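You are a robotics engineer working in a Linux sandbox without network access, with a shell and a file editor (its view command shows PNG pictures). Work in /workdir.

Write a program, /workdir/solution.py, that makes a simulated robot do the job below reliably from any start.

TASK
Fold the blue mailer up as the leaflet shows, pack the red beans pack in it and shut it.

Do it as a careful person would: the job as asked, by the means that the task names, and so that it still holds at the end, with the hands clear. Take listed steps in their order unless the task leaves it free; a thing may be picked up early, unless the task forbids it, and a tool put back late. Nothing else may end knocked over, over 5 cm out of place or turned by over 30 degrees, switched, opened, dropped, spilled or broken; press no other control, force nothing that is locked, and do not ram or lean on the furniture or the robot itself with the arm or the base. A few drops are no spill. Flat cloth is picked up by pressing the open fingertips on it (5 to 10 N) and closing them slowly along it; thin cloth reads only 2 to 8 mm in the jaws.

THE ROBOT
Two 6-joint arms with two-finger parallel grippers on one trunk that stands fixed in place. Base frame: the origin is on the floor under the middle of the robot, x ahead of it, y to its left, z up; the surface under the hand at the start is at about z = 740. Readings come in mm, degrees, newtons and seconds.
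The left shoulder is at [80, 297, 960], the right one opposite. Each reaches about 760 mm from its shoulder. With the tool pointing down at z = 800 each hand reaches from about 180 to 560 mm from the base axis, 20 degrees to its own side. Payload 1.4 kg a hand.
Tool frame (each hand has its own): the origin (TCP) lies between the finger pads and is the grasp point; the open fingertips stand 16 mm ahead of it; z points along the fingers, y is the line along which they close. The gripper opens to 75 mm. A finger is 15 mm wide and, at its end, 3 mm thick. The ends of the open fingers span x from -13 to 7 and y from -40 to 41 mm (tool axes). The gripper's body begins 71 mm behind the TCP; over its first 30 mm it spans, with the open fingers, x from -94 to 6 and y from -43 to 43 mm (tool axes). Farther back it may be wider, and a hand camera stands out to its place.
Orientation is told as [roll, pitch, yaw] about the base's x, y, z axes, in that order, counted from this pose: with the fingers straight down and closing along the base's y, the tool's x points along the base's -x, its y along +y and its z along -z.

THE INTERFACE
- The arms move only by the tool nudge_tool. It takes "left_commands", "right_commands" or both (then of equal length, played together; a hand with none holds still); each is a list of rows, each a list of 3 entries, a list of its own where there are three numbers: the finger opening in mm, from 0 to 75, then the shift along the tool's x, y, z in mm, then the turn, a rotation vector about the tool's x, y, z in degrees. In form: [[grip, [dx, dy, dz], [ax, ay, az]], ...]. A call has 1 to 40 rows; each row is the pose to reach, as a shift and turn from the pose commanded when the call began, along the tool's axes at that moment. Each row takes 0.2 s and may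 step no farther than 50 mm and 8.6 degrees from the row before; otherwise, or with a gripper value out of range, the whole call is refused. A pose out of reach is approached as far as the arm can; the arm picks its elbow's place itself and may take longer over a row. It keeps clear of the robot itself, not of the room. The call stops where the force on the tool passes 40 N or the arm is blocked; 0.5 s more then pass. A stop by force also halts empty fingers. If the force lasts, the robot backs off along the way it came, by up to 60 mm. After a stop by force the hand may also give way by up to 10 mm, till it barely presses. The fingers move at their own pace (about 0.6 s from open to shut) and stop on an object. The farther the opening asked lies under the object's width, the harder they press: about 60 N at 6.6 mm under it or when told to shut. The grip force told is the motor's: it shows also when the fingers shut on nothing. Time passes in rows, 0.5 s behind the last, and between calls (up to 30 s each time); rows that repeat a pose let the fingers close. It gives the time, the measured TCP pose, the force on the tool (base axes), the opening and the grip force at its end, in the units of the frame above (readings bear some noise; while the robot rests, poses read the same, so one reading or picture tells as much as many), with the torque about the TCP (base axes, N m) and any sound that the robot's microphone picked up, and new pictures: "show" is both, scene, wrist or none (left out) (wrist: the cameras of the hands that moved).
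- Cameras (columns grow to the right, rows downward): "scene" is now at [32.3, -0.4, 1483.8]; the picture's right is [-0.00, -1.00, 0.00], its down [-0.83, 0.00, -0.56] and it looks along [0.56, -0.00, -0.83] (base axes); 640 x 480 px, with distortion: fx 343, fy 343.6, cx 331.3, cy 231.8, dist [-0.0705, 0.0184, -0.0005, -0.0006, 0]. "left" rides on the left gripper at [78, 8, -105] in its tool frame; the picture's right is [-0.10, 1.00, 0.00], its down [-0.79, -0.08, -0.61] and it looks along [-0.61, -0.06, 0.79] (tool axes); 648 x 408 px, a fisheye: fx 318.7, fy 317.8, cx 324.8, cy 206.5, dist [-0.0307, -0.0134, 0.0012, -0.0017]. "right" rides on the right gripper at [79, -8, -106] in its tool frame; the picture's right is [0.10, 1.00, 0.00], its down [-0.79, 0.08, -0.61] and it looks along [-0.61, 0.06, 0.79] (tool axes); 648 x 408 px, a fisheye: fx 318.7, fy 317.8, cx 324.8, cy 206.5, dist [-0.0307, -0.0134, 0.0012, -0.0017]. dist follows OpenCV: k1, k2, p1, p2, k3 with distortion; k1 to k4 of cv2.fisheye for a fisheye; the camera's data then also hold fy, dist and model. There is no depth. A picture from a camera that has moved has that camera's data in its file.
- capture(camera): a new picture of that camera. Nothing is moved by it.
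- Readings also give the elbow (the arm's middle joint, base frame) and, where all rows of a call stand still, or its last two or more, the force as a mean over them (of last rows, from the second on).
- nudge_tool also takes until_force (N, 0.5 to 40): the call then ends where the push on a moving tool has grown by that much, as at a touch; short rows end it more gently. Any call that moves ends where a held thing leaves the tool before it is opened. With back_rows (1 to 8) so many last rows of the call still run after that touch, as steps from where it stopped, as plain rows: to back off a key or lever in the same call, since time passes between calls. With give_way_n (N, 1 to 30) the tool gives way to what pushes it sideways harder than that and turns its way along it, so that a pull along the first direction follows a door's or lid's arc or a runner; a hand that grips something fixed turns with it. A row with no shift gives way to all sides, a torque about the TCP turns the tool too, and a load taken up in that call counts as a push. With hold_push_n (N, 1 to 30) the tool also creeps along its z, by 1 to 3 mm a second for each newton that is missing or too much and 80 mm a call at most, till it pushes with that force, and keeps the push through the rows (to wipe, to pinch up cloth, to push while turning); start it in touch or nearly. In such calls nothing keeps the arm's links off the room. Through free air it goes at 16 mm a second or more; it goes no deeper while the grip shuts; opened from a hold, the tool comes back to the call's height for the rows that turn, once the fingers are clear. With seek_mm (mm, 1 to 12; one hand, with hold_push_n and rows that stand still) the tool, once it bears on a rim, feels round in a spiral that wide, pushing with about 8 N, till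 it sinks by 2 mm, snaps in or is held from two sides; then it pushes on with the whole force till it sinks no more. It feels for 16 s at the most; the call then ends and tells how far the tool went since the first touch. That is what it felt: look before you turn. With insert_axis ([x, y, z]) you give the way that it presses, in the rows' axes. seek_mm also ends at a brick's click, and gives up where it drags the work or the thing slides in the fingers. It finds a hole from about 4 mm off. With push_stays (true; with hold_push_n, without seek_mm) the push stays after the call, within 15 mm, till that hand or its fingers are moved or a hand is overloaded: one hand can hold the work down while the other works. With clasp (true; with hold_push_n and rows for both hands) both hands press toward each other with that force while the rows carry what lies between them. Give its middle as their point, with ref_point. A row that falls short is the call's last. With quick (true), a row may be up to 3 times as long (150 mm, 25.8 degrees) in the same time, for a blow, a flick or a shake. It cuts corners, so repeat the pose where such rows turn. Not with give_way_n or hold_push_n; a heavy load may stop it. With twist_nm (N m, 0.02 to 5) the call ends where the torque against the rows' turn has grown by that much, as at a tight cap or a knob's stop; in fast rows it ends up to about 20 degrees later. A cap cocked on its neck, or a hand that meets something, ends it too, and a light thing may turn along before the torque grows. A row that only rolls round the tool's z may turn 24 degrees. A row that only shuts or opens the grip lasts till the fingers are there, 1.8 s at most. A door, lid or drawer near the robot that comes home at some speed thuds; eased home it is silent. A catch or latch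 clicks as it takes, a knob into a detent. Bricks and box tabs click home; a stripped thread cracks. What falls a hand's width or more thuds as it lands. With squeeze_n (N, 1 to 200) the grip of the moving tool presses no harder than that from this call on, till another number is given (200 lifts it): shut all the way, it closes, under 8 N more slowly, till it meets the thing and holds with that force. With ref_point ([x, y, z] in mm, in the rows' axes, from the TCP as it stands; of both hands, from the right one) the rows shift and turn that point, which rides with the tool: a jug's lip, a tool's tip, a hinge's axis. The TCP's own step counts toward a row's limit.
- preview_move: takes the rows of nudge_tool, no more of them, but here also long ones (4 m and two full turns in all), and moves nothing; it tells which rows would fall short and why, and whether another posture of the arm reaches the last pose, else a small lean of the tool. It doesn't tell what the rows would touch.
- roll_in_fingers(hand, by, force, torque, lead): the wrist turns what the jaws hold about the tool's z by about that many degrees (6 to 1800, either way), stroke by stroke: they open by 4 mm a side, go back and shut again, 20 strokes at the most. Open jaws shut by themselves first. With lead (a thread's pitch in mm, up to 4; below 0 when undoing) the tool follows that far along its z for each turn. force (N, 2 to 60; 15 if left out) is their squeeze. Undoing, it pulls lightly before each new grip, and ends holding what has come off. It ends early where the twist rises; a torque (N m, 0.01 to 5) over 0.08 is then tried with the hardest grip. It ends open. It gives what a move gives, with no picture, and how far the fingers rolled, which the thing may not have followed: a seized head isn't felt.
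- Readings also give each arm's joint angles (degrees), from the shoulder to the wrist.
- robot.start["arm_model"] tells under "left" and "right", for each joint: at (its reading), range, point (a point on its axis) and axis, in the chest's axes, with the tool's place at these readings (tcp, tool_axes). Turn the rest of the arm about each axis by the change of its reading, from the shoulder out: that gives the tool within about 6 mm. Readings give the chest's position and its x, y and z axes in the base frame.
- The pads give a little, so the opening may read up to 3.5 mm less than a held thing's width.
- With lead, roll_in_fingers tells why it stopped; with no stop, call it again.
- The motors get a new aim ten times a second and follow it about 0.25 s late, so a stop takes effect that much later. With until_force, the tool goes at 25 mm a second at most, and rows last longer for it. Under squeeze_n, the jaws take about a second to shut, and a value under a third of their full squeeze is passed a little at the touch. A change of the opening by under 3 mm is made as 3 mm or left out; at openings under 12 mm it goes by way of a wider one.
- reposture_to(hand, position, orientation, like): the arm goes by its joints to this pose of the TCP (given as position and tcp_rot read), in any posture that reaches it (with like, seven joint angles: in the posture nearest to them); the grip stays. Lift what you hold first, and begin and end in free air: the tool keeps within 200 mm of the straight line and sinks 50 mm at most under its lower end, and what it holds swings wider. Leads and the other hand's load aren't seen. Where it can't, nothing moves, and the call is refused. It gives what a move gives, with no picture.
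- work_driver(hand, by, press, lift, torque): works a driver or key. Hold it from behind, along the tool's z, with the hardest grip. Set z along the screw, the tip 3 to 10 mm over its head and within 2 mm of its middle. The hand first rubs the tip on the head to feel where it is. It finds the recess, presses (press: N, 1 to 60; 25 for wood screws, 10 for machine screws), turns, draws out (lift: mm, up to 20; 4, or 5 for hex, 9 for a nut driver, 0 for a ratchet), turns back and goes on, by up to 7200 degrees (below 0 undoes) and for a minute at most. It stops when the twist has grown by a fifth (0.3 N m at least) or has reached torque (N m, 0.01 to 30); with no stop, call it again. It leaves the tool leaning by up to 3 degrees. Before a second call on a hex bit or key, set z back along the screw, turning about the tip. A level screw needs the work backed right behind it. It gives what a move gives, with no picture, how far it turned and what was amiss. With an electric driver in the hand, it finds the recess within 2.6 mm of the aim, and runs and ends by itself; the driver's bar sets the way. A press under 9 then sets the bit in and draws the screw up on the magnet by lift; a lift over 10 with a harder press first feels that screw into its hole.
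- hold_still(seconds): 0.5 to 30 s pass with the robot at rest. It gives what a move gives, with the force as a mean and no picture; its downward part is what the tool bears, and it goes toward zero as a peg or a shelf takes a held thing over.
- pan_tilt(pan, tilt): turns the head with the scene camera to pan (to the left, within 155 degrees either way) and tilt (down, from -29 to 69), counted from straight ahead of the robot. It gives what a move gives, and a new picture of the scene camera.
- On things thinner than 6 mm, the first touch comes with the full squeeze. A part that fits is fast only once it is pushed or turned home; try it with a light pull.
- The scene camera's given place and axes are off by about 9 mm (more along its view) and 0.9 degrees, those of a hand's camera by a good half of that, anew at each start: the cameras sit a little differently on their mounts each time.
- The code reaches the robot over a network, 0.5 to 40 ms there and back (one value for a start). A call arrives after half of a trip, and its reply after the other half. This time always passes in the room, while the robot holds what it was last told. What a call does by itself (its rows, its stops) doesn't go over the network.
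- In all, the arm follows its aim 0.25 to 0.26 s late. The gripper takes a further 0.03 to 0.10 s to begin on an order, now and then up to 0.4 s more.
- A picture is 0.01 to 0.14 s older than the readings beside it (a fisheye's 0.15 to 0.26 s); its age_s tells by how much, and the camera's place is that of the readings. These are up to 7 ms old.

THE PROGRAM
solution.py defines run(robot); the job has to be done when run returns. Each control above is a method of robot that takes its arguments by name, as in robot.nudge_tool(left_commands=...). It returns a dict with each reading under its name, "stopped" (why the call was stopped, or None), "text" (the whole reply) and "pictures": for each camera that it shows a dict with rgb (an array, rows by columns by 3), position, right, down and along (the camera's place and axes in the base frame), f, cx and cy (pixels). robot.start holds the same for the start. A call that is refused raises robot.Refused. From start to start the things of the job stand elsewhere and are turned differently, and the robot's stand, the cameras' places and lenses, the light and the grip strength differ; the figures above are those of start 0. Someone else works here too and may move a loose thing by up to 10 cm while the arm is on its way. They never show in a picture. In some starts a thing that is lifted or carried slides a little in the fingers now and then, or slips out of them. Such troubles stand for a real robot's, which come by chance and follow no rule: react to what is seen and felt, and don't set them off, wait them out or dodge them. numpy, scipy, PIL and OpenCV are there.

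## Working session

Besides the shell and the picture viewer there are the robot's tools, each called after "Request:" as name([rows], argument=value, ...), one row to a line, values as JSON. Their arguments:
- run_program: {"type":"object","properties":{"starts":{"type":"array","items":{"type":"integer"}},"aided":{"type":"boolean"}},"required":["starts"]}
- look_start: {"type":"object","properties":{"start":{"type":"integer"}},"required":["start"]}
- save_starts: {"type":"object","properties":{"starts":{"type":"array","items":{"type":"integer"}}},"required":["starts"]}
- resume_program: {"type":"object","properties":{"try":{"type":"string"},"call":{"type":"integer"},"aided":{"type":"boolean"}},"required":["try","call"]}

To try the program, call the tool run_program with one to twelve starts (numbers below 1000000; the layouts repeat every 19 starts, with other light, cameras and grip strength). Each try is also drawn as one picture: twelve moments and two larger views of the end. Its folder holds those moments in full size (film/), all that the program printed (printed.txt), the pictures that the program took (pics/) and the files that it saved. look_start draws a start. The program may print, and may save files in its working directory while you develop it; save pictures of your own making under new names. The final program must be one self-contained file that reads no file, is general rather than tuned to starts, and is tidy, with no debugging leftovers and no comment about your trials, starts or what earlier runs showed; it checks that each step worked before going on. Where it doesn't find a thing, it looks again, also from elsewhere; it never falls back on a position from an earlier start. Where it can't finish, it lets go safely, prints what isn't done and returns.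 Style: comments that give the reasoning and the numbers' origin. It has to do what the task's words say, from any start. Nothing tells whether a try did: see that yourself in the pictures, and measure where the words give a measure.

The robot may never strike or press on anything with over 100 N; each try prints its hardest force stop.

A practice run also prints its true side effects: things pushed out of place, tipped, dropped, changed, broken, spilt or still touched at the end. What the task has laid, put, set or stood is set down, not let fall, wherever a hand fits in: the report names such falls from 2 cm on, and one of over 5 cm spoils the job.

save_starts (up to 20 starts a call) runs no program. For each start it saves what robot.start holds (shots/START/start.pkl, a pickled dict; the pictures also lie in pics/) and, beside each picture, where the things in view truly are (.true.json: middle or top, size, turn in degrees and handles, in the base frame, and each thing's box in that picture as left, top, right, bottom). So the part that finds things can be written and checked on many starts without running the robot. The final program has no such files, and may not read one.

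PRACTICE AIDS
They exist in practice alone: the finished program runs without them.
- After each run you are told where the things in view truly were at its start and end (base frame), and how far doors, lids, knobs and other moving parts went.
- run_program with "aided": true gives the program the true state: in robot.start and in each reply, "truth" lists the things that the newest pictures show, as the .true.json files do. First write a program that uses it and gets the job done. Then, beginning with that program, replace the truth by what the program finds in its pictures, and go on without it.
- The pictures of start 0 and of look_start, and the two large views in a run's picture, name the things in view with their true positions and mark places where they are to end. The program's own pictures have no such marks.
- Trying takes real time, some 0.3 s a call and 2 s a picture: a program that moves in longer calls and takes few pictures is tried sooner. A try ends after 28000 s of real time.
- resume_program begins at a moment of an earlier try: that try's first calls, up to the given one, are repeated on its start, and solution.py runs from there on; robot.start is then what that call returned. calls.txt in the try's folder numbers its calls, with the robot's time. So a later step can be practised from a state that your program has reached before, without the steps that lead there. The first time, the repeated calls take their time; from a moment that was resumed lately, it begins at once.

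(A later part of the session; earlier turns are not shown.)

```bash
cd /workdir/dev && cat ops2.py ops3.py
```

```text
def tilted(a): return inv(wall(1, a))
def raised(W, dz): return T(p=(0, 0, dz)) @ W[0], W[1], W[2]
def curl(b, w, x, y0, r, P, Q, top=52):
    g = 40; b.tag = 'curl'
    at = lambda p, f=(0, 0, 0), a=0: b.at(w, p, lerp(a, (15, 40), (8, 0)), (lerp(a, (15, 40), (7, 4)), 8 - .4 * a), g, 1, f)
    e = y0 + r
    b.move({w: [at((x, e + 8, 30))]})
    b.move({w: [at((x, e + 7, 8)), at((x, e + 6, .5), (0, 0, -1)), at((x, e, .5), (0, -1, -3)), at((x, e, .5), (0, -P, -5)), at((x, e, .5), (0, -P, -1))]
            + [at(flap_at(x, y0, r, a), flap_force(a, P, Q * min(a / 15, 1)), a) for a in [2, 5, 10, 15, 20] + list(range(28, top + 1, 8))]}, step=8, show='wrist'); tell(b, 'curled', w)
    rest = .5 * top - 3
    b.move({w: [at(flap_at(x, y0, r, top - 12), flap_force(top - 12, .6 * P, 0), top - 12), at(flap_at(x, y0, r + 4, rest + 7), a=20), at(flap_at(x, y0, r + 12, rest))]}, show='wrist'); tell(b, 'free', w)
def tilt_floor(b, w='left'):
    h = OTHER[w]; b.tag = 'tilt0'; y0 = 164; r = 64.5; g = 40; x = 0; lx = -18
    b.move({w: [b.at(w, (x, 236, 90), 8, (6, 8), g, 1)], h: press(b, h, (72, 25, 5), 70, (10, 35), 0, 25, above=60)})
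    curl(b, w, x, y0, r, 6, 2.5)
    b.tag = 'upright'
    def push(a):
        lo = lerp(a, (50, 90), (15, 0)); c, s = cs(lo)
        return b.at(w, flap_at(x, y0 + 1.4 * a / 90, r, a, 1.4) - lerp(a, (25, 90), (15, 26)) * np.array([0, s, c]), 0, (lerp(a, (25, 90), (4, lx)), lo), lerp(a, (60, 90), (g, 24)), 1, flap_force(a, lerp(a, (25, 50, 90), (1.5, 2.5, 0)), lerp(a, (25, 50), (0, 1.5))))
    b.move({w: [b.at(w, (x, 233, 7), 0, (4, 15), g, 1)] + [push(a) for a in (20, 27, 34, 42, 50, 58, 66, 74, 82, 90)]}, show='wrist'); tell(b, 'upright', w)
    b.tag = 'tilt'
    lift = lambda a, k=1, g=0: b.at(w, (x, y0, 40), 0, (lx, 0), g, 0, k * min(a / 15, 1) * np.array([1, 0, 2]), tilted(a))
    b.move({w: [lift(0)]}, rest=4, squeeze_n=35); print('grip', b.last[w + '_opening'], b.last[w + '_finger_force']); tell(b, 'pinched', w)
    b.move({w: [lift(a) for a in (5, 10, 15, 22, 29, 35)]}, rest=3, show='wrist'); tell(b, 'tilted', w, h)
    b.move({w: [lift(25, .5), lift(17, 0)]}); b.move({w: [lift(17, 0, 50)]}, rest=2)
    b.move({w: [raised(lift(17, 0, 50), 45)]}, show='wrist'); tell(b, 'open', w)
def front_up(b, w='left'):
    h = OTHER[w]; b.tag = 'raise'; g = 40; y = 33; R = 170.8
    def edge(a, P=0, Q=0, back=0):
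        c, s = cs(a); lx = lerp(a, (10, 65), (-7, -25)); depth = lerp(a, (15, 65), (15, 28))
        p = np.array([54.1 - (R + back) * c, y, .5 + R * s]) - depth * np.array([cs(lx)[1], 0, cs(lx)[0]])
        return b.at(w, (0, 0, 0), 90, (0, lerp(a, (0, 55), (5, 38))), g, -1, on=T(ry(lx), p))[0], g, b.F[:3, :3] @ (P * c + Q * s, 0, Q * c - P * s)
    b.move({w: [b.at(w, (-70, 150, 135), 45, (-5, 10), g, -1), raised(edge(10, back=10), 85), edge(10, back=10)]})
    b.move({w: [edge(a, lerp(a, (12, 22, 40, 65), (0, 3.5, 2, 0)), lerp(a, (15, 30), (0, 2))) for a in (10, 16, 22, 30, 37, 44, 51, 58, 65)]}, show='wrist'); tell(b, 'raised', w)
    b.tag = 'pinch'
    held = lambda a, f, g=0, down=0, r=34: (b.at(w, (0, 0, 0), 90, (0, 38), g, on=tilted(a) @ wall(-1, f) @ T(ry(-90), (-54.1 - r, y, MID)))[0], g, np.array([0, 0, -down]))
    b.move({w: [held(65, 0)]}, rest=4, squeeze_n=45); print('grip', b.last[w + '_opening'], b.last[w + '_finger_force']); tell(b, 'pinched', w)
    b.move({h: lift_off(b, h) + home(b, h)}, show='scene'); b.tag = 'fold'
    for A in (((58, 10), (50, 22), (40, 35)), ((30, 50), (20, 65), (10, 80), (0, 90))):
        b.move({w: [held(a, f, 0, min(f / 10, 3)) for a, f in A]}, show='both'); tell(b, 'down', w)
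    for A in ((100, 110, 120), (130,), (137,), (144,)):
        b.move({w: [held(0, f, 0, 6) for f in A]}, show='both' if A[0] == 144 else 'wrist'); tell(b, 'over', w)
    b.wait(2); b.cap(w); tell(b, 'held', w)
    b.move({w: [held(0, f, 0, 6 * (f - 80) / 60) for f in (135, 120, 105, 88)]}); b.move({w: [held(0, 88, 36)]}, rest=2)
    b.move({w: [held(0, 88, 36, r=90)]}, show='both'); tell(b, 'free', w)
def round_ear(sx, e, r, out, z):
    c, s = cs(e); n = np.array([sx * c, s, 0])
    return np.array([sx * 54.1, 94.8, z]) + r * np.array([-sx * s, c, 0]) + out * n, -n
def back_ear(b, w, e, k=1.):
    E = (-20, 20, 55, 75, 95, 125, 158); f = lambda *v: lerp(e, E, v)
    p, n = round_ear(1, e, f(36, 36, 38, 42, 38, 34, 34), f(7, 7, 7, 7, 6, 5, 3), f(22, 24, 26, 26, 24, 20, 18))
    return b.at(w, p, f(-15, -15, -5, 45, 90, 90, 90), (f(-2, -10, -24, -31, -24, -21, -23), f(45, 45, 41, 36, 36, 34, 30)), force=k * f(0, 3, 2, 2, 2, 2, 2) * n)
def front_ear(b, w, e, k=1.):
    E = (-20, 0, 15, 30, 45, 60, 90, 120, 140, 162); f = lambda *v: lerp(e, E, v)
    p, n = round_ear(-1, e, f(41, 41, 42, 42, 41, 39, 35, 33, 32, 30), f(4, 4, 6, 9, 9, 9, 8, 10, 9, 7), f(14, 14, 16, 23, 29, 34, 38, 28, 21, 14))
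    return b.at(w, p, 90, (f(-18, -18, -18, -15, -12, -8, -3, 0, 3, 5), f(16, 16, 22, 31, 37, 40, 40, 36, 36, 36)), force=k * f(0, 0, 2.2, 1.5, 1, 1, .8, .8, .8, .8) * n)
def floor_hold(b, h, newton=25): return press(b, h, (0, 62, 5), 90, (-3, 31), 0, newton, above=70)
def on_inner(b, w, a, i, g=0, r=38, force=(0, 0, 0), x=-10, lx=-20):
    on = frames({'outerL': a, 'topL': 5, 'innerL': i - 5})['innerL'] @ T(rx(-90), (x, 168.1 + r, MID))
    return b.at(w, (0, 0, 0), 0, (lx, 0), g, on=on)[0], g, b.F[:3, :3] @ (np.array(force, float) * (1, SIDE[w], 1))
def span(b, w, I, O, force=(0, 0, 0), x=-16, lx=-19, g=None):
    """jaws with the inner pad's tip at I and the outer one at O, both (y, z)"""
    I, O = np.array(I, float), np.array(O, float); d = O - I; m = (I + O) / 2; t = np.degrees(np.arctan2(-d[1], d[0]))
    M = b.at(w, (0, 0, 0), 0, (lx, 0), on=T(rx(-t), (x, *m)))[0]
    return M, np.linalg.norm(d) if g is None else g, b.F[:3, :3] @ (np.array(force, float) * (1, SIDE[w], 1))
def roller(b, w, i, k=1., x=-8):
    t = 30; u = np.array([0, cs(t - 18)[1], cs(t - 18)[0]]); z0 = 1.4 + i / 60; c, s = cs(i)
    p = flap_at(x, 167, 61.5, i, z0) - 15 * u + (0, 3, 0) if i < 78 else flap_at(x, 167, lerp(i, (80, 130), (47, 44)), i, z0) + 3.5 * np.array([0, s, -c])
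    return b.at(w, p, 0, (lerp(i, (25, 90), (-5, -14)), t), force=k * np.array(flap_force(i, lerp(i, (20, 35, 80), (0, 1.5, 0)), lerp(i, (20, 45, 165, 178), (0, 1.5, 1.5, 6)))))
def nose(b, w, a, k=1., x=-30, back=0):
    return b.at(w, flap_at(x, 98.2, 70.5 + back, a, .5), -8, (lerp(a, (5, 30), (-9, -17)), lerp(a, (5, 35), (16, 26))), lerp(a, (2, 28), (40, 66)), 1, k * np.array(flap_force(a, 6, lerp(a, (0, 18, 35), (0, 3.3, 2)))))
def under(b, w, a, k=1., x=-16, back=0):
    t = lerp(a, (45, 88), (45, 25)); u = np.array([0, cs(t)[1], cs(t)[0]])
    if a < 45: p = flap_at(x, 98.2, 70.5 + back, a, .5) - 12 * u
    else: p = flap_at(x, 98.2, lerp(a, (45, 88), (58, 53)), a, 1.4) + 1.4 * np.array([0, cs(a)[1], -cs(a)[0]])
    g = lerp(a, (10, 25), (70, 73)); M = b.at(w, (0, 0, 0), 0, (-19, 0), g, 1, on=T(rx(-t), p))[0]
    return M, g, b.at(w, p, 0, (0, 0), 0, 1, k * np.array(flap_force(a, lerp(a, (10, 20, 45), (0, .7, 0)), lerp(a, (10, 20, 90), (0, 1.3, 1.3)))))[2]
def lid_pusher(b, w, a, k=1., y=78, r=115):
    c, s = cs(a); return b.at(w, back_at(a, r, y, 7), 0, (2, 45), force=(-k * s, 0, k * c))
def wall_pusher(b, w, a, k=1., y=70):
    c, s = cs(a); return b.at(w, front_at(a, 50, y, 7), 90, (-8, 15), force=(k * s, 0, k * c))
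def pre_roll(b, w):
    b.move({w: [b.at(w, (-8, 240, 90), 0, (-5, 30)), b.at(w, (-8, 232, 24), 0, (-5, 30))]}); b.tag = 'roll'; b.fold['innerL'] = 150
    b.move({w: [roller(b, w, i) for i in (36, 46, 56, 66, 76, 90, 105, 120, 135, 150, 165, 178)]}, rest=12, show='wrist'); tell(b, 'roll', w); b.tag = 'unroll'; b.fold['innerL'] = 90
    b.move({w: [roller(b, w, i, k) for i, k in ((165, .8), (145, .5), (125, .2), (105, 0), (90, 0))] + [b.at(w, (-10, 195, 80), 0, (-5, 20))]}, show='wrist'); tell(b, 'free', w)
def root_up(b, w):
    b.tag = 'nose'; b.fold.update(innerL=91, topL=12); at = lambda y, z, f=(0, 0, 0): b.at(w, (-30, y, z + .9), -8, (-9, 16), 40, 1, f)
    b.move({w: [at(200, 80), at(188, 45), at(180, 20)]})
    b.move({w: [at(178, 7), at(176, .5, (0, 0, -1)), at(169, .5, (0, -1, -3)), at(169, .5, (0, -6, -4)), at(169, .5, (0, -6, -1))] + [nose(b, w, a) for a in (2, 5, 10, 15, 20, 27, 34)]}, step=9, rest=2, show='wrist'); tell(b, 'lifted', w); b.tag = 'back'; b.fold['outerL'] = 12
    b.move({w: [nose(b, w, 25, .5), nose(b, w, 16, 0, back=3), nose(b, w, 12, 0, back=12), under(b, w, 11, 0, back=12)]}); b.tag = 'root'; b.fold['outerL'] = 88
    b.move({w: [under(b, w, a) for a in (11, 18, 26, 35, 45, 55, 66, 77, 88)]}, show='wrist'); tell(b, 'root', w)
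def squeeze(b, w):
    b.tag = 'tuck in'; b.fold.update(outerL=90, innerL=135)
    b.move({w: [span(b, w, (54, 80), (100, 55), (0, -1, 0))]}, rest=2)
    b.move({w: [span(b, w, (56, 62), (100, 46), (0, -.5, -.5)), span(b, w, (60, 50), (100, 39), (0, 0, -1)), span(b, w, (66, 38), (100, 32), (0, 0, -1)), span(b, w, (72, 29), (100, 27), (0, -.5, 0))]}, step=7, rest=1, show='wrist'); tell(b, 'in', w)
    b.tag = 'squeeze'; b.fold.update(outerL=90, innerL=90, topL=90)
    b.move({w: [span(b, w, (86, 24), (99.6, 24), g=0)]}, rest=6, squeeze_n=50, show='wrist'); print('grip', b.last[w + '_opening'], b.last[w + '_finger_force']); tell(b, 'squeezed', w)
```

```bash
cd /workdir/dev && for f in e13.py e14.py e15.py e19.py e20.py e21.py mk.py dry.py; do echo "#### $f"; cat $f; done
```

```text
#### e13.py
def held(b, w, a, f, g=0, down=0, r=34, y=33): return b.at(w, (0, 0, 0), 90, (0, 38), g, on=tilted(a) @ wall(-1, f) @ T(ry(-90), (-54.1 - r, y, MID)))[0], g, np.array([0, 0, -down])
def back_pusher(b, w, a, newton=1.3):
    r = lerp(a, (100, 140), (190, 110)); c, s = cs(a); f = newton * 190 / r
    return b.at(w, back_at(a, r, 55, lerp(a, (40, 90, 130), (20, 10, 3))), 0, (lerp(a, (60, 120), (-25, 5)), lerp(a, (80, 130), (62, 45))), force=(-f * s, 0, f * c))
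def work(b):
    w, h = 'right', 'left'; b.tag = 'hold'
    b.wait(10); b.cap(h); tell(b, 'held', h)
    b.move({h: [held(b, h, 0, f, 0, 6) for f in (135, 120, 105, 88)] + [held(b, h, 0, 86, 0, 10)]}, show='wrist'); tell(b, 'back', h); b.fold = dict(front=86, back=22, innerL=38); b.tag = 'under'
    p = np.array([232, 55, 40])
    b.move({w: [b.at(w, p + (-20, 130, 70), 0, (-25, 50)), b.at(w, p + (0, 60, 0), 0, (-25, 62)), b.at(w, p, 0, (-25, 62))]}, show='scene'); tell(b, 'under', w); b.tag = 'lift'; b.fold['back'] = 0
    for A in (range(22, 53, 10), range(62, 103, 10)):
        b.move({w: [back_pusher(b, w, a) for a in A]}, show='scene'); tell(b, 'lift', w, h)
    b.move({w: [back_pusher(b, w, a, k) for a, k in ((90, 1), (75, .7), (60, .3), (45, 0))]}); b.fold['back'] = 50; b.tag = 'swap'
    b.move({h: [held(b, h, 0, 86, 0, 0), held(b, h, 0, 86, 36)]}, rest=2)
    b.move({h: [held(b, h, 0, 86, 36, r=90), b.at(h, (-30, 130, 100), 45, (0, 30), 10)] + press(b, h, (15, 152, 5), 0, (0, 30), 0, 25, above=70)}, show='scene'); tell(b, 'side', h); b.tag = 'over'; b.fold['back'] = 0
    for A in (range(55, 96, 10), range(105, 126, 10), (133, 140), (147,)):
        b.move({w: [back_pusher(b, w, a, lerp(a, (50, 100), (0, 1.3))) for a in A]}, show='scene'); tell(b, 'over', w, h)
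    b.wait(8); b.cap('scene'); tell(b, 'held', w)
    b.move({w: [back_pusher(b, w, a, lerp(a, (85, 147), (0, 1.3))) for a in range(135, 69, -13)] + [b.at(w, (110, 170, 190), 0, (-20, 55))]}, show='scene'); tell(b, 'free', w); b.fold['back'] = 85; b.tag = 'away'
    b.move({w: home(b, w), h: lift_off(b, h) + home(b, h)}, show='scene'); tell(b, 'free', w)
#### e14.py
def work(b):
    w, h = 'left', 'right'; locate(b); b.tag = 'hold'; b.fold = dict(front=85, back=80, innerL=35, topL=5)
    b.move({h: [b.at(h, (-10, 110, 120), 90, (-5, 30))] + floor_hold(b, h), w: [b.at(w, (20, 190, 110), 10, (-5, 35)), b.at(w, (78, 180, 70), -15, (-2, 45)), b.at(w, (78, 150, 35), -15, (-2, 45)), back_ear(b, w, -20)]}, show='both'); tell(b, 'held', h, w)
    name = 'bearL'
    for A in ((-5, 10, 25, 40), (55, 65, 75, 85, 95), (110, 125), (140, 158)):
        b.fold[name] = A[-1]; b.tag = name + str(A[-1])
        b.move({w: [back_ear(b, w, e) for e in A]}, show='wrist'); tell(b, name, w, h)
    b.wait(4); b.cap(w); tell(b, 'held', w); b.tag = 'out'
    b.move({w: [back_ear(b, w, e, k) for e, k in ((140, .6), (125, .3), (110, 0), (95, 0))] + [b.at(w, (18, 130, 35), 90, (-18, 36))]}, show='wrist'); tell(b, 'free', w); b.fold[name] = 92
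    b.tag = 'to front'
    b.move({w: [b.at(w, (-15, 160, 65), 90, (-10, 33)), b.at(w, (-78, 155, 65), 90, (-8, 33)), front_ear(b, w, -25)]}, show='wrist'); tell(b, 'before', w)
    name = 'fearL'
    for A in ((-5, 10, 25, 40), (55, 70, 85)):
        b.fold[name] = A[-1]; b.tag = name + str(A[-1])
        b.move({w: [front_ear(b, w, e) for e in A]}, show='wrist'); tell(b, name, w, h)
    jaw = lambda x, y, g, z=28: b.at(w, (x, y, z), 90, (-2, 30), g, 1)
    b.tag = 'straddle'; b.fold[name] = 125
    b.move({w: [jaw(-22, 106, 48), jaw(-24, 90, 46), jaw(-28, 72, 42), jaw(-32, 58, 38)]}, show='wrist'); tell(b, 'straddle', w); b.fold[name] = 170; b.tag = 'squeeze'
    b.move({w: [jaw(-42, 56, 20), jaw(-49, 56, 9)]}, rest=5, show='wrist'); print(b.last[w + '_opening']); tell(b, 'squeezed', w)
    b.tag = 'out'; b.fold[name] = 125
    b.move({w: [jaw(-30, 58, 40), jaw(-24, 90, 46), jaw(-22, 112, 48)]}, show='wrist'); tell(b, 'free', w); b.fold[name] = 92
    b.tag = 'away'
    b.move({w: [jaw(-22, 140, 48, 90)] + home(b, w)}, show='both'); tell(b, 'end', w, h)
#### e15.py
def work(b):
    w, h = 'left', 'right'; b.fold = dict(front=85, back=68, innerL=35, topL=5, bearL=94)
    b.tag = 'to front'
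    b.move({w: [b.at(w, (-15, 150, 70), 90, (-10, 28)), raised(front_ear(b, w, -20), 54), front_ear(b, w, -20)]}, show='wrist'); tell(b, 'before', w)
    name = 'fearL'
    for A in ((0, 8, 15), (22, 30, 45), (60, 75, 90), (105, 120, 140), (152, 162)):
        b.fold[name] = A[-1]; b.tag = name + str(A[-1])
        b.move({w: [front_ear(b, w, e) for e in A]}, show='wrist'); tell(b, name, w)
    b.wait(2); b.cap(w); tell(b, 'held', w); b.tag = 'out'
    b.move({w: [front_ear(b, w, e, k) for e, k in ((140, .6), (120, .3), (100, 0), (80, 0))]}, show='wrist'); tell(b, 'free', w); b.fold[name] = 92
    b.tag = 'away'
    b.move({w: [b.at(w, (-20, 140, 90), 90, (-5, 30))] + home(b, w)}, show='both'); tell(b, 'end', w, h)
#### e19.py
def work(b):
    w, h = 'left', 'right'; b.fold = dict(front=79, back=68, innerL=35, topL=5, bearL=94, fearL=87); b.tag = 'behind'
    b.move({w: [b.at(w, (60, 215, 130), 0, (0, 40)), b.at(w, (125, 170, 110), 0, (2, 45)), lid_pusher(b, w, 60, 0)]}); b.tag = 'push'; b.fold['back'] = 90
    for t in (0, 6):
        b.move({w: [lid_pusher(b, w, a, k) for a, k in ((68, 0), (75, .5), (83, .8), (92, 1.2))]}, rest=2, show='wrist'); tell(b, 'pushed', w)
        if t: b.wait(t)
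        b.move({w: [lid_pusher(b, w, a, k) for a, k in ((85, .5), (75, 0), (62, 0))]}, show='wrist'); tell(b, 'free', w)
    b.tag = 'to front'; b.fold['back'] = 80
    b.move({w: [b.at(w, (120, 175, 110), 0, (2, 45)), b.at(w, (20, 200, 120), 20, (0, 35)), b.at(w, (-70, 120, 100), 90, (-8, 15)), wall_pusher(b, w, 62, 0)]}, show='wrist'); tell(b, 'before', w)
    b.move({w: [wall_pusher(b, w, a, k) for a, k in ((78, 0), (85, 1), (93, 2))]}, rest=2, show='wrist'); tell(b, 'pushed', w)
    b.move({w: [wall_pusher(b, w, a, k) for a, k in ((85, .5), (75, 0), (62, 0))] + [b.at(w, (-70, 120, 100), 90, (-8, 15))]}, show='wrist'); tell(b, 'free', w)
    b.move({w: home(b, w)}, show='scene'); tell(b, 'home', w)
#### e20.py
def work(b):
    w, h = 'left', 'right'; locate(b); b.fold = dict(front=85, back=85, innerL=35, topL=5, bearL=94, fearL=87); b.tag = 'hold'
    drag = lambda x, f, z=0: b.at(h, (x, 20, 4 + z), 90, (-3, 31), force=f)
    b.move({h: lift_off(b, h, 12) + press(b, h, (0, 20, 4), 90, (-3, 31), 0, 7, above=12)})
    b.move({h: [drag(0, (3, 0, -7)), drag(52, (3, 0, -7))]}, step=15, rest=1); b.move({h: [drag(52, (0, 0, 0)), drag(52, (0, 0, 0), 12)]}, show='wrist'); tell(b, 'dragged', h)
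    if 'DRY' in globals(): b.F = b.F @ T(p=(52, 0, 0))
    else: locate(b)
    b.move({h: press(b, h, (0, 34, 5), 90, (-3, 31), 0, 25, above=12)})
    root_up(b, w); squeeze(b, w)
    for f in (20,):
        b.move({w: [span(b, w, (90, 22), (99.6, 22), (0, 0, -f), g=0)]}, rest=3, show='wrist'); print('grip', b.last[w + '_opening']); tell(b, 'down', w)
    b.move({w: [span(b, w, (90, 24), (99.6, 24), g=0)]}); b.move({w: [span(b, w, (90, 24), (99.6, 24), g=40)]}, rest=3, show='both'); tell(b, 'opened', w)
#### e21.py
def work(b):
    w, h = 'left', 'right'; locate(b); b.fold = dict(front=85, back=76, innerL=125, topL=25, outerL=90, bearL=90, fearL=90); b.tag = 'hold'
    for a in b.arm.values() if 'DRY' not in globals() else (): a.cmd = pose(b.last, a.h); a.goal = a.tip(b.last); a.force = np.zeros(3)
    b.move({w: [span(b, w, (78, 30), (100, 29), g=24)]}, squeeze_n=50)
    b.move({h: [raised((b.arm[h].goal, 0, np.zeros(3)), 30), b.at(h, (-5, 120, 70), 90, (-3, 31)), b.at(h, (10, 200, 90), 45, (0, 35)), b.at(h, (60, 215, 110), 0, (0, 40)), b.at(h, (125, 170, 100), 0, (5, 45))]}); b.tag = 'push'; b.fold['back'] = 88
    P = lambda a, k: b.at(h, back_at(a, 100, 70, 7), 0, (5, 45), force=(-k, 0, 0))
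    b.move({h: [P(62, 0), P(75, .3), P(83, .8), P(90, 1.3)]}, rest=2, show='wrist'); tell(b, 'pushed', h, w)
    b.tag = 'squeeze'
    b.move({w: [span(b, w, (86, 24), (99.6, 24), g=0)]}, rest=8, squeeze_n=50, show='wrist'); print('grip', b.last[w + '_opening'], b.last[w + '_finger_force']); tell(b, 'squeezed', w)
    for f in (20,):
        b.move({w: [span(b, w, (90, 22), (99.6, 22), (0, 0, -f), g=0)]}, rest=3, show='wrist'); print('grip', b.last[w + '_opening']); tell(b, 'down', w)
    b.move({w: [span(b, w, (90, 24), (99.6, 24), g=0)]}); b.move({w: [span(b, w, (90, 24), (99.6, 24), g=40)]}, rest=3, show='both'); tell(b, 'opened', w)
#### mk.py
import sys, pickle, glob, numpy as np, subprocess
# mk.py exp.py [run call]
res = None
if len(sys.argv) > 2:
    L = pickle.load(open(glob.glob('/workdir/runs/%03d_*/log.pkl' % int(sys.argv[2]))[0], 'rb')); d = [x for x in L if x['n'] == int(sys.argv[3])][-1]
    cv = lambda v: v.tolist() if isinstance(v, np.ndarray) else (float(v) if isinstance(v, np.floating) else v)
    res = dict(n=d['n'], F=cv(d['F']), fold={k: float(v) for k, v in d['fold'].items()}, arm={h: {k: cv(v) for k, v in a.items()} for h, a in d['arm'].items()})
src = ''.join(open('/workdir/dev/' + f).read() for f in ('kin.py', 'box.py', 'poses.py', 'bot3.py', 'aid.py', 'ops.py', 'ops2.py', 'ops3.py', sys.argv[1])) + '\nRESUME = %r\n' % res
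compile(src, 's', 'exec'); open('/workdir/solution.py', 'w').write(src)
#### dry.py
# dry run of solution.py against the clearance model: dry.py [xc yc] [tag to draw]
from geo import *
from caps import iksep
import os, io, contextlib
ns = {}; exec(open('/workdir/solution.py').read(), ns)
xc, yc = (float(v) for v in sys.argv[1:3]) if len(sys.argv) > 2 else (330, 60)
F0 = T(p=(xc, yc, 740)); rec = []
class DBot(ns['Bot']):
    def trace(s, h, M, g, cmd):
        o = s.arm[ns['OTHER'][h]]; s.arm[h].now = cmd
        rec.append((s.tag, h, M, g, dict(s.fold), s.F.copy(), (o.h, o.goal, o.grip), cmd @ T(p=(.5, 0, 16)), (o.h, getattr(o, 'now', o.cmd) @ T(p=(.5, 0, 16)), o.grip)))
    def save(s): pass
    def note(s):
        for h, a in s.arm.items():
            M = fk(h, a.joints(a.goal) - a.off); s.last[h + '_position'] = M[:3, 3]; s.last[h + '_tcp_rot'] = torpy(M[:3, :3])
class Fake:
    Bot = DBot; clock = 0
    def __init__(s): s.start = pickle.load(open('/workdir/shots/18/start.pkl', 'rb'))
    def __getattr__(s, n):
        def f(**kw):
            Fake.clock += .5 + kw.get('seconds', 0) + .2 * len(kw.get('left_commands', kw.get('right_commands', [])))
            return dict(text='', stopped=None, pictures=dict(scene=None, left=None, right=None))
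        return f
ns['things'] = lambda r: {'front wall': dict(now=5)}
def loc(b): b.F = F0.copy()
ns['Bot'] = DBot; ns['locate'] = loc; ns['tell'] = lambda *a: None; ns['DRY'] = True
if ns['RESUME']: F0 = np.array(ns['RESUME']['F'])
ns['run'](Fake()); print('sim time %.0f' % Fake.clock)
groups = {}
for r in rec: groups.setdefault((r[0], r[1]), []).append(r)
for (tag, h), rs in groups.items():
    worst = {}; mg = [margin(h, r[2] @ T(p=(-.5, 0, -16))) for r in rs]
    for i, r in enumerate(rs):
        c = clear(h, r[2], r[3], r[5], r[4], r[6], ns.get('EXTRA'))
        A, B = (r[7] @ T(p=(-.5, 0, -16)), r[3]), (r[8][1] @ T(p=(-.5, 0, -16)), r[8][2]); v = iksep(*A, *B) if h == 'left' else iksep(*B, *A); c[v[1] + '-' + v[2], 'other'] = v[0]
        for k, p in hand_parts(h, r[7], r[3]).items():
            S = surf(p); c[k, 'beam'] = min(c[k, 'beam'], np.max([S[:, 0] - 150, 787 - S[:, 2], S[:, 2] - 850], 0).min(), np.maximum(np.hypot(S[:, 0] - 60, S[:, 1] - 300 * SIDE[h]) - 58, S[:, 2] - 1010).min())
        for k, v in c.items():
            k = (k[0].rstrip('+-'), k[1])
            if v < worst.get(k, (1e9,))[0]: worst[k] = (v, i)
    near = sorted((v, i, k) for k, (v, i) in worst.items() if v < {'other': 24, 'beam': 20}.get(k[1], 5) and k != ('tip', 'table') and k != ('tip', 'floor'))
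    print('%s %s n%d J%.0f: ' % (tag, h[0], len(rs), min(mg)) + ', '.join('%s/%s %.0f@%d' % (*k, v, i) for v, i, k in near[:7]))
if len(sys.argv) > 3:
    rs = [r for r in rec if r[0] == sys.argv[3]]; idx = [int(v) for v in sys.argv[5:]]
    sheet([draw(rs[i][5], rs[i][4], [rs[i][1:4], rs[i][6]], float(az), k=1.) for i in idx for az in sys.argv[4].split(',')], 3)
```

```bash
cd /workdir/dev && for f in geo.py plan.py opt.py touch.py caps.py lg.py vis.py lay.py; do echo "#### $f"; cat $f; done; python3 lay.py
```

```text
#### geo.py
from util import *
from scipy.spatial import ConvexHull
exec(open('/workdir/dev/box.py').read())
def panel_points(poly):
    P = np.array(poly, float); pts = []
    for a, b in zip(P, np.roll(P, -1, 0)): pts += list(np.linspace(a, b, int(np.linalg.norm(b - a) / 2.5) + 2))
    g = np.stack(np.meshgrid(np.arange(P[:, 0].min(), P[:, 0].max(), 4.), np.arange(P[:, 1].min(), P[:, 1].max(), 4.)), -1).reshape(-1, 2)
    pts += [p for p in g if cv2.pointPolygonTest(P.astype(np.float32), (float(p[0]), float(p[1])), False) > 0]
    return np.c_[np.array(pts), np.full(len(pts), MID)]
PP = {k: panel_points(v[2]) for k, v in PANELS.items()}
def boxv(x, y, z): return np.array([(a, b, c) for a in x for b in y for c in z], float)
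def cyl(c, r, z): return np.array([(c[0] + r * np.cos(t), c[1] + r * np.sin(t), k) for t in np.arange(12) * np.pi / 6 for k in z])
def sec(z, x0, t): return [(6, 0, z), (6, t, z), (x0, 0, z), (x0, t, z)]
FING = {'tip': np.array(sec(16, -5, 2) + sec(-8, -30, 7.5), float), 'fing': np.array(sec(-8, -30, 7.5) + sec(-36, -66, 17), float), 'base': np.array(sec(-36, -66, 17) + sec(-48, -96, 25) + sec(-62, -96, 25), float)}
BODY = {'plate': boxv((-96, 6), (-45, 45), (-62, -90)), 'motor': cyl((-44, 0), 30, (-88, -190)), 'cam': boxv((68, 104), (-26, 26), (-104, -142)), 'stalk': boxv((-16, 80), (-14, 14), (-119, -129))}
_H = {}
def hull(k, V):
    if k not in _H: h = ConvexHull(V); _H[k] = (np.unique(np.round(h.equations, 6), axis=0), h.simplices, V)
    return _H[k]
def hand_parts(h, M, g, arm=True):
    """M: fingertip-middle pose (base frame). -> name: (pose, hull)"""
    M = M @ T(p=(-.5, 0, -16)); out = {}
    for k, V in FING.items():
        out[k + '+'] = (M @ T(p=(0, g / 2, 0)), hull(k + '+', V)); out[k + '-'] = (M @ T(p=(0, -g / 2, 0)), hull(k + '-', V * (1, -1, 1)))
    for k, V in BODY.items(): out[k] = (M, hull(k, V))
    q = ik(h, M)
    if arm and not np.isnan(q[0]):
        L = links(h, q)
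        out['j5'] = (L[3], hull('j5', np.vstack([boxv((-30, 30), (-30, 30), (-30, 105)), boxv((-75, -30), (-22, 22), (40, 100))])))
        out['fore'] = (L[2], hull('fore', boxv((-85, -35), (-25, 25), (0, 245))))
    return out
def dist(part, P):
    M, (E, _, _) = part; X = app(inv(M), P); return (X @ E[:, :3].T + E[:, 3]).max(1).min()
def surf(part):
    M, (_, S, V) = part; w = np.array([(a, b, 4 - a - b) for a in range(5) for b in range(5 - a)]) / 4
    return app(M, np.einsum('wk,skd->swd', w, V[S]).reshape(-1, 3))
def clear(h, M, g, F, fold, other=None, extra=None):
    parts = hand_parts(h, M, g); fr = frames(fold); out = {}
    obs = {k: app(F @ fr[k], P) for k, P in PP.items()}
    if extra: obs.update(extra)
    for k, p in parts.items():
        V = app(p[0], p[1][2]); out[k, 'table'] = V[:, 2].min() - 740; c = V.mean(0); r = np.linalg.norm(V - c, axis=1).max()
        S = surf(p); out[k, 'beam'] = np.max([S[:, 0] - 150, 787 - S[:, 2], S[:, 2] - 850], 0).min()
        for n, P in obs.items():
            P = P[np.linalg.norm(P - c, axis=1) < r + 25]
            if len(P): out[k, n] = dist(p, P) - (MID if n in PP else 0)
    if other:
        O = np.vstack([surf(p) for p in hand_parts(*other).values()])
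        for k, p in parts.items(): out[k, 'other'] = dist(p, O)
    return out
def draw(F, fold, hands, az=-150, el=30, k=1.3, size=(520, 440), centre=(0, 0, 70)):
    V = (rz(az) @ ry(-el)); V = np.array([V[:, 1], -V[:, 2], V[:, 0]]); tris = []; fr = frames(fold); Fi = inv(F)
    for n, (_, _, poly) in PANELS.items():
        P = np.array(poly, float); P = app(fr[n], np.c_[P, np.full(len(P), MID)]); c = P.mean(0)
        for a, b in zip(P, np.roll(P, -1, 0)): tris.append((np.array([c, a, b]), (70, 120, 220)))
    for i, (h, M, g) in enumerate(hands):
        for n, (X, (_, S, Vt)) in hand_parts(h, M, g).items():
            W = app(Fi @ X, Vt)
            for s in S: tris.append((W[s], (200, 120, 90) if h == 'left' else (120, 190, 110)))
    im = np.full((size[1], size[0], 3), 235, np.uint8); Z = np.full(im.shape[:2], -1e9); X, Y = np.meshgrid(np.arange(size[0]), np.arange(size[1]))
    for P, col in tris:
        Q = (P - centre) @ V.T; n = np.cross(Q[1] - Q[0], Q[2] - Q[0]); n /= np.linalg.norm(n) + 1e-9
        if abs(n[2]) < .01: continue
        uv = Q[:, :2] * k + np.array(size) / 2; m = np.zeros(im.shape[:2], np.uint8); cv2.fillConvexPoly(m, np.round(uv).astype(np.int32), 1); m = m > 0
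        z = Q[0, 2] - (n[0] * (X[m] - uv[0, 0]) + n[1] * (Y[m] - uv[0, 1])) / k / n[2]; z = np.clip(z, Q[:, 2].min(), Q[:, 2].max()); ok = z > Z[m]; idx = (Y[m][ok], X[m][ok])
        Z[idx] = z[ok]; im[idx] = np.array(col) * (.45 + .55 * abs(n @ (.3, -.5, .81)))
    return im
def report(tag, h, seq, F, other=None, extra=None, lim=8):
    """seq: list of (M, g, fold)"""
    worst = {}; mg = []
    for i, (M, g, fold) in enumerate(seq):
        mg.append(margin(h, M @ T(p=(-.5, 0, -16))))
        for k, v in clear(h, M, g, F, fold, other, extra).items():
            if v < worst.get(k, (1e9,))[0]: worst[k] = (v, i)
    near = sorted((v, i, k) for k, (v, i) in worst.items() if v < (lim if k[1] != 'other' else 25))
    print('%s: joint margin %.0f@%d; ' % (tag, min(mg), np.argmin(mg)) + ', '.join('%s/%s %.0f@%d' % (*k, v, i) for v, i, k in near[:10]))
#### plan.py
from geo import *
from caps import iksep
exec(open('/workdir/dev/poses.py').read())
KP = np.array([80, 80, 80, 10, 10, 10.]); TIP = np.array([.5, 0, 16.]); F0 = T(p=(338, 60, 740))
def way(h, p, turn=0, lean=(0, 0), grip=0, pad=0, force=(0, 0, 0), F=F0):
    M = world(h, F, hand(p, turn, lean, pad * grip / 2)); f = F[:3, :3] @ (np.array(force, float) * (1, SIDE[h], 1))
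    q = ik(h, M @ T(p=-TIP))
    if np.isnan(q[0]): return None
    c = q + np.degrees(jac(h, q, TIP)[:3].T @ f / KP); C = fk(h, c) @ T(p=TIP)
    P = hand_parts(h, C, grip); S = np.vstack([surf(p) for p in P.values()])
    beam = min(np.max([S[:, 0] - 150, 787 - S[:, 2], S[:, 2] - 850], 0).min(), np.maximum(np.hypot(S[:, 0] - 60, S[:, 1] - 300 * SIDE[h]) - 58, S[:, 2] - 1010).min())
    return dict(h=h, M=M, C=C, g=grip, P=P, S=S, beam=beam, J=min((c - LO).min(), (HI - c).min(), (q - LO).min(), (HI - q).min()), bend=abs(c - q).max())
def apart(a, b):
    if a['h'] == 'right': a, b = b, a
    for x in (a, b):
        if 'PG' not in x: x['PG'] = hand_parts(x['h'], x['M'], x['g']); x['SG'] = np.vstack([surf(p) for p in x['PG'].values()])
    return iksep(a['C'] @ T(p=-TIP), a['g'], b['C'] @ T(p=-TIP), b['g'])[0], min(min(dist(p, b['SG']) for p in a['PG'].values()), min(dist(p, a['SG']) for p in b['PG'].values()))
def card(a, fold, skip=('tip',), F=F0, extra=None):
    c = [(v, k) for k, v in clear(a['h'], a['M'], a['g'], F, fold, None, extra).items() if k[1] != 'beam' and k[0].rstrip('+-') not in skip]
    return min(c)
#### opt.py
from plan import *
from multiprocessing import Pool
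import itertools
def score(job):
    h, p, turn, lean, grip, pad, folds, skip, other, F, extra = job
    a = way(h, p, turn, lean, grip, pad, F=F)
    if a is None or a['J'] < 6: return -99, 'J'
    c = [(a['beam'] - 10, 'beam'), (a['J'] + 2, 'J')]
    for fold in folds:
        c += [(v, '%s/%s' % k) for k, v in clear(h, a['M'], grip, F, fold, None, extra).items() if k[1] != 'beam' and (k[0].rstrip('+-'), k[1]) not in skip and (k[0].rstrip('+-'), '*') not in skip]
    if other is not None:
        s, d = apart(a, other); c += [(s - 10, 'ik'), (d, 'other')]
    return min(c)
def grid(h, p, folds, skip, other=None, turns=range(-30, 121, 30), lxs=range(-45, 31, 15), lys=range(-15, 61, 15), grip=0, pad=0, F=F0, extra=None):
    keys = list(itertools.product(turns, lxs, lys))
    with Pool() as P: R = P.map(score, [(h, p, t, (a, b), grip, pad, folds, skip, other, F, extra) for t, a, b in keys], 8)
    return dict(zip(keys, R))
def both(*gs): return {k: min(g[k] for g in gs) for k in gs[0]}
def best(g, n=6): return ' | '.join('t%d(%d,%d) %.0f %s' % (*k, *g[k]) for k in sorted(g, key=lambda k: -g[k][0])[:n])
#### touch.py
from plan import *
def contact(a, name, fold, F=F0):
    """nearest approach of the hand to a panel: distance, part, point in flat-blank coords"""
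    P = app(F @ frames(fold)[name], PP[name]); out = []
    for k, (M, (E, _, _)) in a['P'].items():
        X = app(inv(M), P); d = (X @ E[:, :3].T + E[:, 3]).max(1) - MID; i = d.argmin(); out.append((d[i], k, PP[name][i, :2]))
    return min(out, key=lambda v: v[0])
def goal(a): a = dict(a); a['P'] = hand_parts(a['h'], a['M'], a['g']); return a
def ear_solve(sx, e, r, z, turn, lean, grip=0, pad=0, wall_a=87):
    nm = ('fear' if sx < 0 else 'bear') + 'L'; c, s = cs(e); n = np.array([sx * c, s, 0]); f = dict(front=wall_a, back=wall_a); f[nm] = e; out = 30.
    for _ in range(8):
        p = np.array([sx * 54.1, 94.8, z]) + r * np.array([-sx * s, c, 0]) + out * n
        a = goal(way('left', p, turn, lean, grip, pad)); d, k, q = contact(a, nm, f); out -= .9 * d
    return p, out, k, q[1] - 94.8, abs(q[0]) - 52.7, a, f
#### caps.py
from util import *
def fr(h,M,g):
    q=ik(h,M)
    if np.isnan(q[0]): return None
    L=links(h,q); t=L[6]
    m=np.diag([1.,-SIDE[h],1,1])
    return np.array([L[1]@m,L[2]@m,L[3]@m,L[4]@m,t@m,t@T(p=(0,g/2,0)),t@T(p=(0,-g/2,0))@np.diag([1.,-1,1,1])])
def segd(a,b,c,d):
    u,v,w=b-a,d-c,a-c; A=(u*u).sum(-1)+1e-9; Bb=(u*v).sum(-1); C=(v*v).sum(-1)+1e-9; Dd=(u*w).sum(-1); E=(v*w).sum(-1)
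    s=np.clip((Bb*E-C*Dd)/(A*C-Bb*Bb+1e-9),0,1); t=np.clip((Bb*s+E)/C,0,1); s=np.clip((Bb*t-Dd)/A,0,1)
    return np.linalg.norm(w+s[...,None]*u-t[...,None]*v,axis=-1)
def ends(X,link,P): return np.einsum('...ij,...j->...i',X[...,:3,:3],P[...,:3])+X[...,:3,3], np.einsum('...ij,...j->...i',X[...,:3,:3],P[...,3:6])+X[...,:3,3]
def expand(link): return np.array([(i,l) for i,k in enumerate(link) for l in ((5,6) if k==5 else (k,))])
def alld(S,link,P):
    e=expand(link); Q=P[e[:,0]]; a,b=ends(S[:,0][:,e[:,1]],0,Q); c,d=ends(S[:,1][:,e[:,1]],0,Q)
    return segd(a[:,:,None],b[:,:,None],c[:,None],d[:,None])-Q[:,6][:,None]-Q[:,6][None],e
LINK,CAPS=pickle.load(open('/workdir/dev/caps.pkl','rb')); NAMES=['upper','elbow','fore','l4','l4b','l4c','l5','motor','plW','plC','pl+','pl-','cam','stalk','finC','finW']
def iksep(ML,gL,MR,gR):
    a,b=fr('left',ML,gL),fr('right',MR,gR)
    if a is None or b is None: return -99,'',''
    d,e=alld(np.array([[a,b]]),LINK,CAPS); i,j=np.unravel_index(d[0].argmin(),d[0].shape); return round(d[0].min()),NAMES[e[i,0]],NAMES[e[j,0]]
#### lg.py
from util import *
exec(open('/workdir/dev/box.py').read()); exec(open('/workdir/dev/poses.py').read()); exec(open('/workdir/dev/bot3.py').read())
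def load(n): return pickle.load(open(glob.glob('/workdir/runs/%03d_*/log.pkl' % n)[0], 'rb'))
def tipof(d, h):
    a = d['arm'][h]; return T(p=(0, 0, a['dz'])) @ fk(h, ik(h, pose(d, h)) + a['off']) @ T(p=TIP)
def film(n, idx, cols=3):
    f = sorted(glob.glob(glob.glob('/workdir/runs/%03d_*' % n)[0] + '/film/*.png')); sheet([np.array(Image.open(f[i]).convert('RGB'))[:, 60:580] for i in idx], cols, labels=[f[i].split('/')[-1] for i in idx])
def pics(n, names, cols=3, crop=(150, 400, 150, 450), k=1.7):
    d = glob.glob('/workdir/runs/%03d_*' % n)[0]; ims = []
    for x in names:
        im = np.array(Image.open(d + '/pics/%s.png' % x).convert('RGB'))
        im = cv2.resize(im[crop[0]:crop[1], crop[2]:crop[3]], None, fx=k, fy=k, interpolation=cv2.INTER_CUBIC) if 'scene' in x else cv2.resize(im[::-1, ::-1], None, fx=.8, fy=.8, interpolation=cv2.INTER_AREA)
        ims.append((255 * (im / 255.) ** .7).astype(np.uint8))
    sheet(ims, cols, labels=names)
def last(n, idx, cols=3, cam=''):
    f = sorted(x.split('/')[-1][:-4] for x in glob.glob(glob.glob('/workdir/runs/%03d_*' % n)[0] + '/pics/*%s.png' % cam)); print(' '.join(f)); pics(n, [f[i] for i in idx], cols)
#### vis.py
from scipy.ndimage import map_coordinates
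CARD = 2.8
HALF = [(-116.7, 12.1), (-116.6, 94.5), None, (-114.2, 97.5), (-112.9, 119.7), (-98.7, 144.4), (-61.3, 144.4), None, (-55.0, 144.8), (-54.9, 161.9), None, (-51.0, 163.9), (-47.9, 227.3), None, (-46.3, 228.5), (-38.2, 228.5), None, (-17.1, 228.5), (17.1, 228.5), None, (38.2, 228.5), (46.3, 228.5), None, (47.9, 227.3), (51.0, 163.9), None, (54.9, 161.9), (55.0, 144.8), None, (61.3, 144.4), (98.7, 144.4), (112.9, 119.7), (114.1, 100.5), None, (123.7, 101.8), (130.9, 113.2), (141.7, 124.5), (163.5, 140.2), (195.5, 140.3), (213.2, 90.8), None, (223.2, 81.9), (258.0, 81.8), (267.5, 78.7), (274.2, 71.7), (277.5, 62.0), (277.6, 0.0)]
def samples(half, gap=5.):
    P, N = [], []
    for a, b in zip(half, half[1:]):
        if a is None or b is None: continue
        a, b = np.array(a, float), np.array(b, float); l = np.linalg.norm(b - a); n = int(round((l - 2) / gap))
        for k in range(n):
            p = a + (b - a) * (k + .5) / n; d = (b - a) / l
            for s in (1, -1): P.append((p[0], s * p[1], 0)); N.append((-d[1], s * d[0], 0))
    return np.array(P), np.array(N)
def blueness(c):
    if 'blue' not in c:
        im = cv2.GaussianBlur(c['rgb'].astype(np.float32), (0, 0), .7)
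        c['blue'] = (im[..., 2] - im[..., 0]) / (im[..., 2] + im[..., 0] + 25); c['diff'] = im[..., 2] - im[..., 0]; c['lum'] = im.max(2)
    return c['blue']
def at(img, uv): return map_coordinates(img, [uv[..., 1], uv[..., 0]], order=1, cval=0.)
def edges(c, C, P, N, reach):
    blue = blueness(c); P = P.copy()
    P[:, 2] = np.where(((C[:3, 3] - P) * N).sum(1) > 0, 0.6, CARD)
    uv = project(c, C, P); t = project(c, C, P + np.cross(N, (0, 0, 1.))) - uv
    n = np.c_[-t[:, 1], t[:, 0]]; n /= np.linalg.norm(n, axis=1, keepdims=True) + 1e-9
    n *= np.sign(((project(c, C, P + N) - uv) * n).sum(1))[:, None]
    k = np.arange(-reach - 3, reach + 3.1, .5); U = uv[:, None] + k[None, :, None] * n[:, None]
    B, D = at(blue, U), at(c['diff'], U)
    ok = (B[:, :-12] > .15) & (B[:, 12:] < -.06) & (at(c['lum'], U)[:, 12:] > 70)
    g = (D[:, 4:-8] - D[:, 8:-4]) * ok
    i = np.argmax(g * (1 - .3 * np.abs(k[6:-6]) / reach), 1); r = np.arange(len(P)); good = g[r, i] > 10
    j = np.clip(i[:, None] + np.arange(-4, 5), 0, g.shape[1] - 1); w = np.maximum(np.take_along_axis(D[:, 5:-7] - D[:, 7:-5], j, 1), 0) ** 2 + 1e-9
    off = (w * k[6:-6][j]).sum(1) / w.sum(1)
    return P[good], (uv + off[:, None] * n)[good], n[good], good
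def fit_camera(c, C, P, N, reaches=(24, 12, 6, 3, 2)):
    for reach in reaches:
        Q, uv, n, good = edges(c, C, P, N, reach)
        if len(Q) < 20: return C, 0, 9, None
        for _ in range(4):
            f = lambda X: ((project(c, X, Q) - uv) * n).sum(1)
            e = f(C); J = np.stack([(f(C @ exp6(d * .01)) - e) / .01 for d in np.eye(6)], 1)
            w = 1 / (1 + (e / (reach / 4)) ** 2); H = J.T @ (J * w[:, None])
            C = C @ exp6(-np.linalg.solve(H + 1e-3 * np.eye(6), J.T @ (w * e)))
    return C, int((abs(e) < 1).sum()), float(np.median(abs(e))), H
def coarse(c, C, P, N, span=7):
    blue = blueness(c); m = cv2.GaussianBlur((blue > .2).astype(np.float32), (0, 0), 3); w = cv2.GaussianBlur(((blue < -.08) & (c['lum'] > 70)).astype(np.float32), (0, 0), 3)
    best = (-1e9, None); d = np.radians(1) * c['f']; g = np.stack(np.meshgrid(*[np.arange(-span, span + .1, 1.)] * 2), -1).reshape(-1, 2)
    for roll in np.arange(-span, span + .1, 2.):
        X = C @ exp6(np.array([0, 0, 0, 0, 0, roll])); a, b = project(c, X, P[::3] - 6 * N[::3]), project(c, X, P[::3] + 6 * N[::3])
        s = (at(m, a + d * g[:, None]) * at(w, b + d * g[:, None])).sum(1); i = np.argmax(s)
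        if s[i] > best[0]: best = (s[i], X @ exp6(np.array([0, 0, 0, g[i, 1], -g[i, 0], 0])))
    return best[1]
#### lay.py
from util import *
exec(open('vis.py').read())
ims=[]
for s in range(19):
    p='/workdir/shots/%d/pics/000_scene'%s
    c=loadpic(p); d=json.load(open(p+'.true.json'))
    d=d if isinstance(d,list) else d['things']
    t={x['name']:x for x in d}
    k=.3
    im=topview(c,campose(c),T(p=(0,0,740)),50,900,-600,700,k)
    im=np.ascontiguousarray(im)
    px=lambda x,y:(int((700-y)*k),int((900-x)*k))
    for sy in (300,-300): cv2.circle(im,px(60,sy),int(500*k),(255,0,255),1)
    cv2.line(im,px(50,0),px(900,0),(0,255,0),1)
    m=t['blue mailer']; q=t['red beans pack']
    print(s,m['centre'][:2],m['yaw']+90,q['centre'][:2],q['yaw'],q['size'],m['size'])
    ims.append(im)
sheet(ims,4,labels=list(range(19)))
0 [393.0, 253.0] 8.0 [492.0, -127.0] -146.0 [145.0, 56.0, 36.0] [196.0, 108.0, 3.0]
1 [235.0, 17.0] -5.0 [430.0, -180.0] -151.0 [145.0, 56.0, 36.0] [196.0, 108.0, 3.0]
2 [304.0, 165.0] 12.0 [460.0, -93.0] -95.0 [145.0, 56.0, 36.0] [196.0, 108.0, 3.0]
3 [418.0, 151.0] -1.0 [624.0, -118.0] -4.0 [145.0, 56.0, 36.0] [196.0, 108.0, 3.0]
4 [366.0, 226.0] -16.0 [355.0, -133.0] 52.0 [145.0, 56.0, 36.0] [196.0, 108.0, 3.0]
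5 [416.0, 208.0] 31.0 [451.0, -107.0] 145.0 [145.0, 56.0, 36.0] [196.0, 108.0, 3.0]
6 [401.0, 187.0] 30.0 [488.0, -203.0] -96.0 [145.0, 56.0, 36.0] [196.0, 108.0, 3.0]
7 [409.0, 271.0] 15.0 [489.0, -102.0] 51.0 [145.0, 56.0, 36.0] [196.0, 108.0, 3.0]
8 [355.0, 300.0] 18.0 [558.0, -67.0] -8.0 [145.0, 56.0, 36.0] [196.0, 108.0, 3.0]
9 [250.0, 99.0] 4.0 [463.0, -103.0] 135.0 [145.0, 56.0, 36.0] [196.0, 108.0, 3.0]
10 [285.0, 150.0] 7.0 [431.0, -176.0] 60.0 [145.0, 56.0, 36.0] [196.0, 108.0, 3.0]
11 [293.0, 136.0] 10.0 [453.0, -151.0] -135.0 [145.0, 56.0, 36.0] [196.0, 108.0, 3.0]
12 [370.0, 148.0] -27.0 [538.0, -183.0] -120.0 [145.0, 56.0, 36.0] [196.0, 108.0, 3.0]
13 [281.0, 134.0] 5.0 [411.0, -143.0] 114.0 [145.0, 56.0, 36.0] [196.0, 108.0, 3.0]
14 [374.0, 299.0] 30.0 [482.0, -130.0] 19.0 [145.0, 56.0, 36.0] [196.0, 108.0, 3.0]
15 [471.0, 140.0] 16.0 [515.0, -162.0] -169.0 [145.0, 56.0, 36.0] [196.0, 108.0, 3.0]
16 [404.0, 290.0] -26.0 [386.0, -95.0] 2.0 [145.0, 56.0, 36.0] [196.0, 108.0, 3.0]
17 [364.0, 163.0] -9.0 [421.0, -106.0] -126.0 [145.0, 56.0, 36.0] [196.0, 108.0, 3.0]
18 [321.0, 96.0] 16.0 [412.0, -306.0] -111.0 [145.0, 56.0, 36.0] [196.0, 108.0, 3.0]
```

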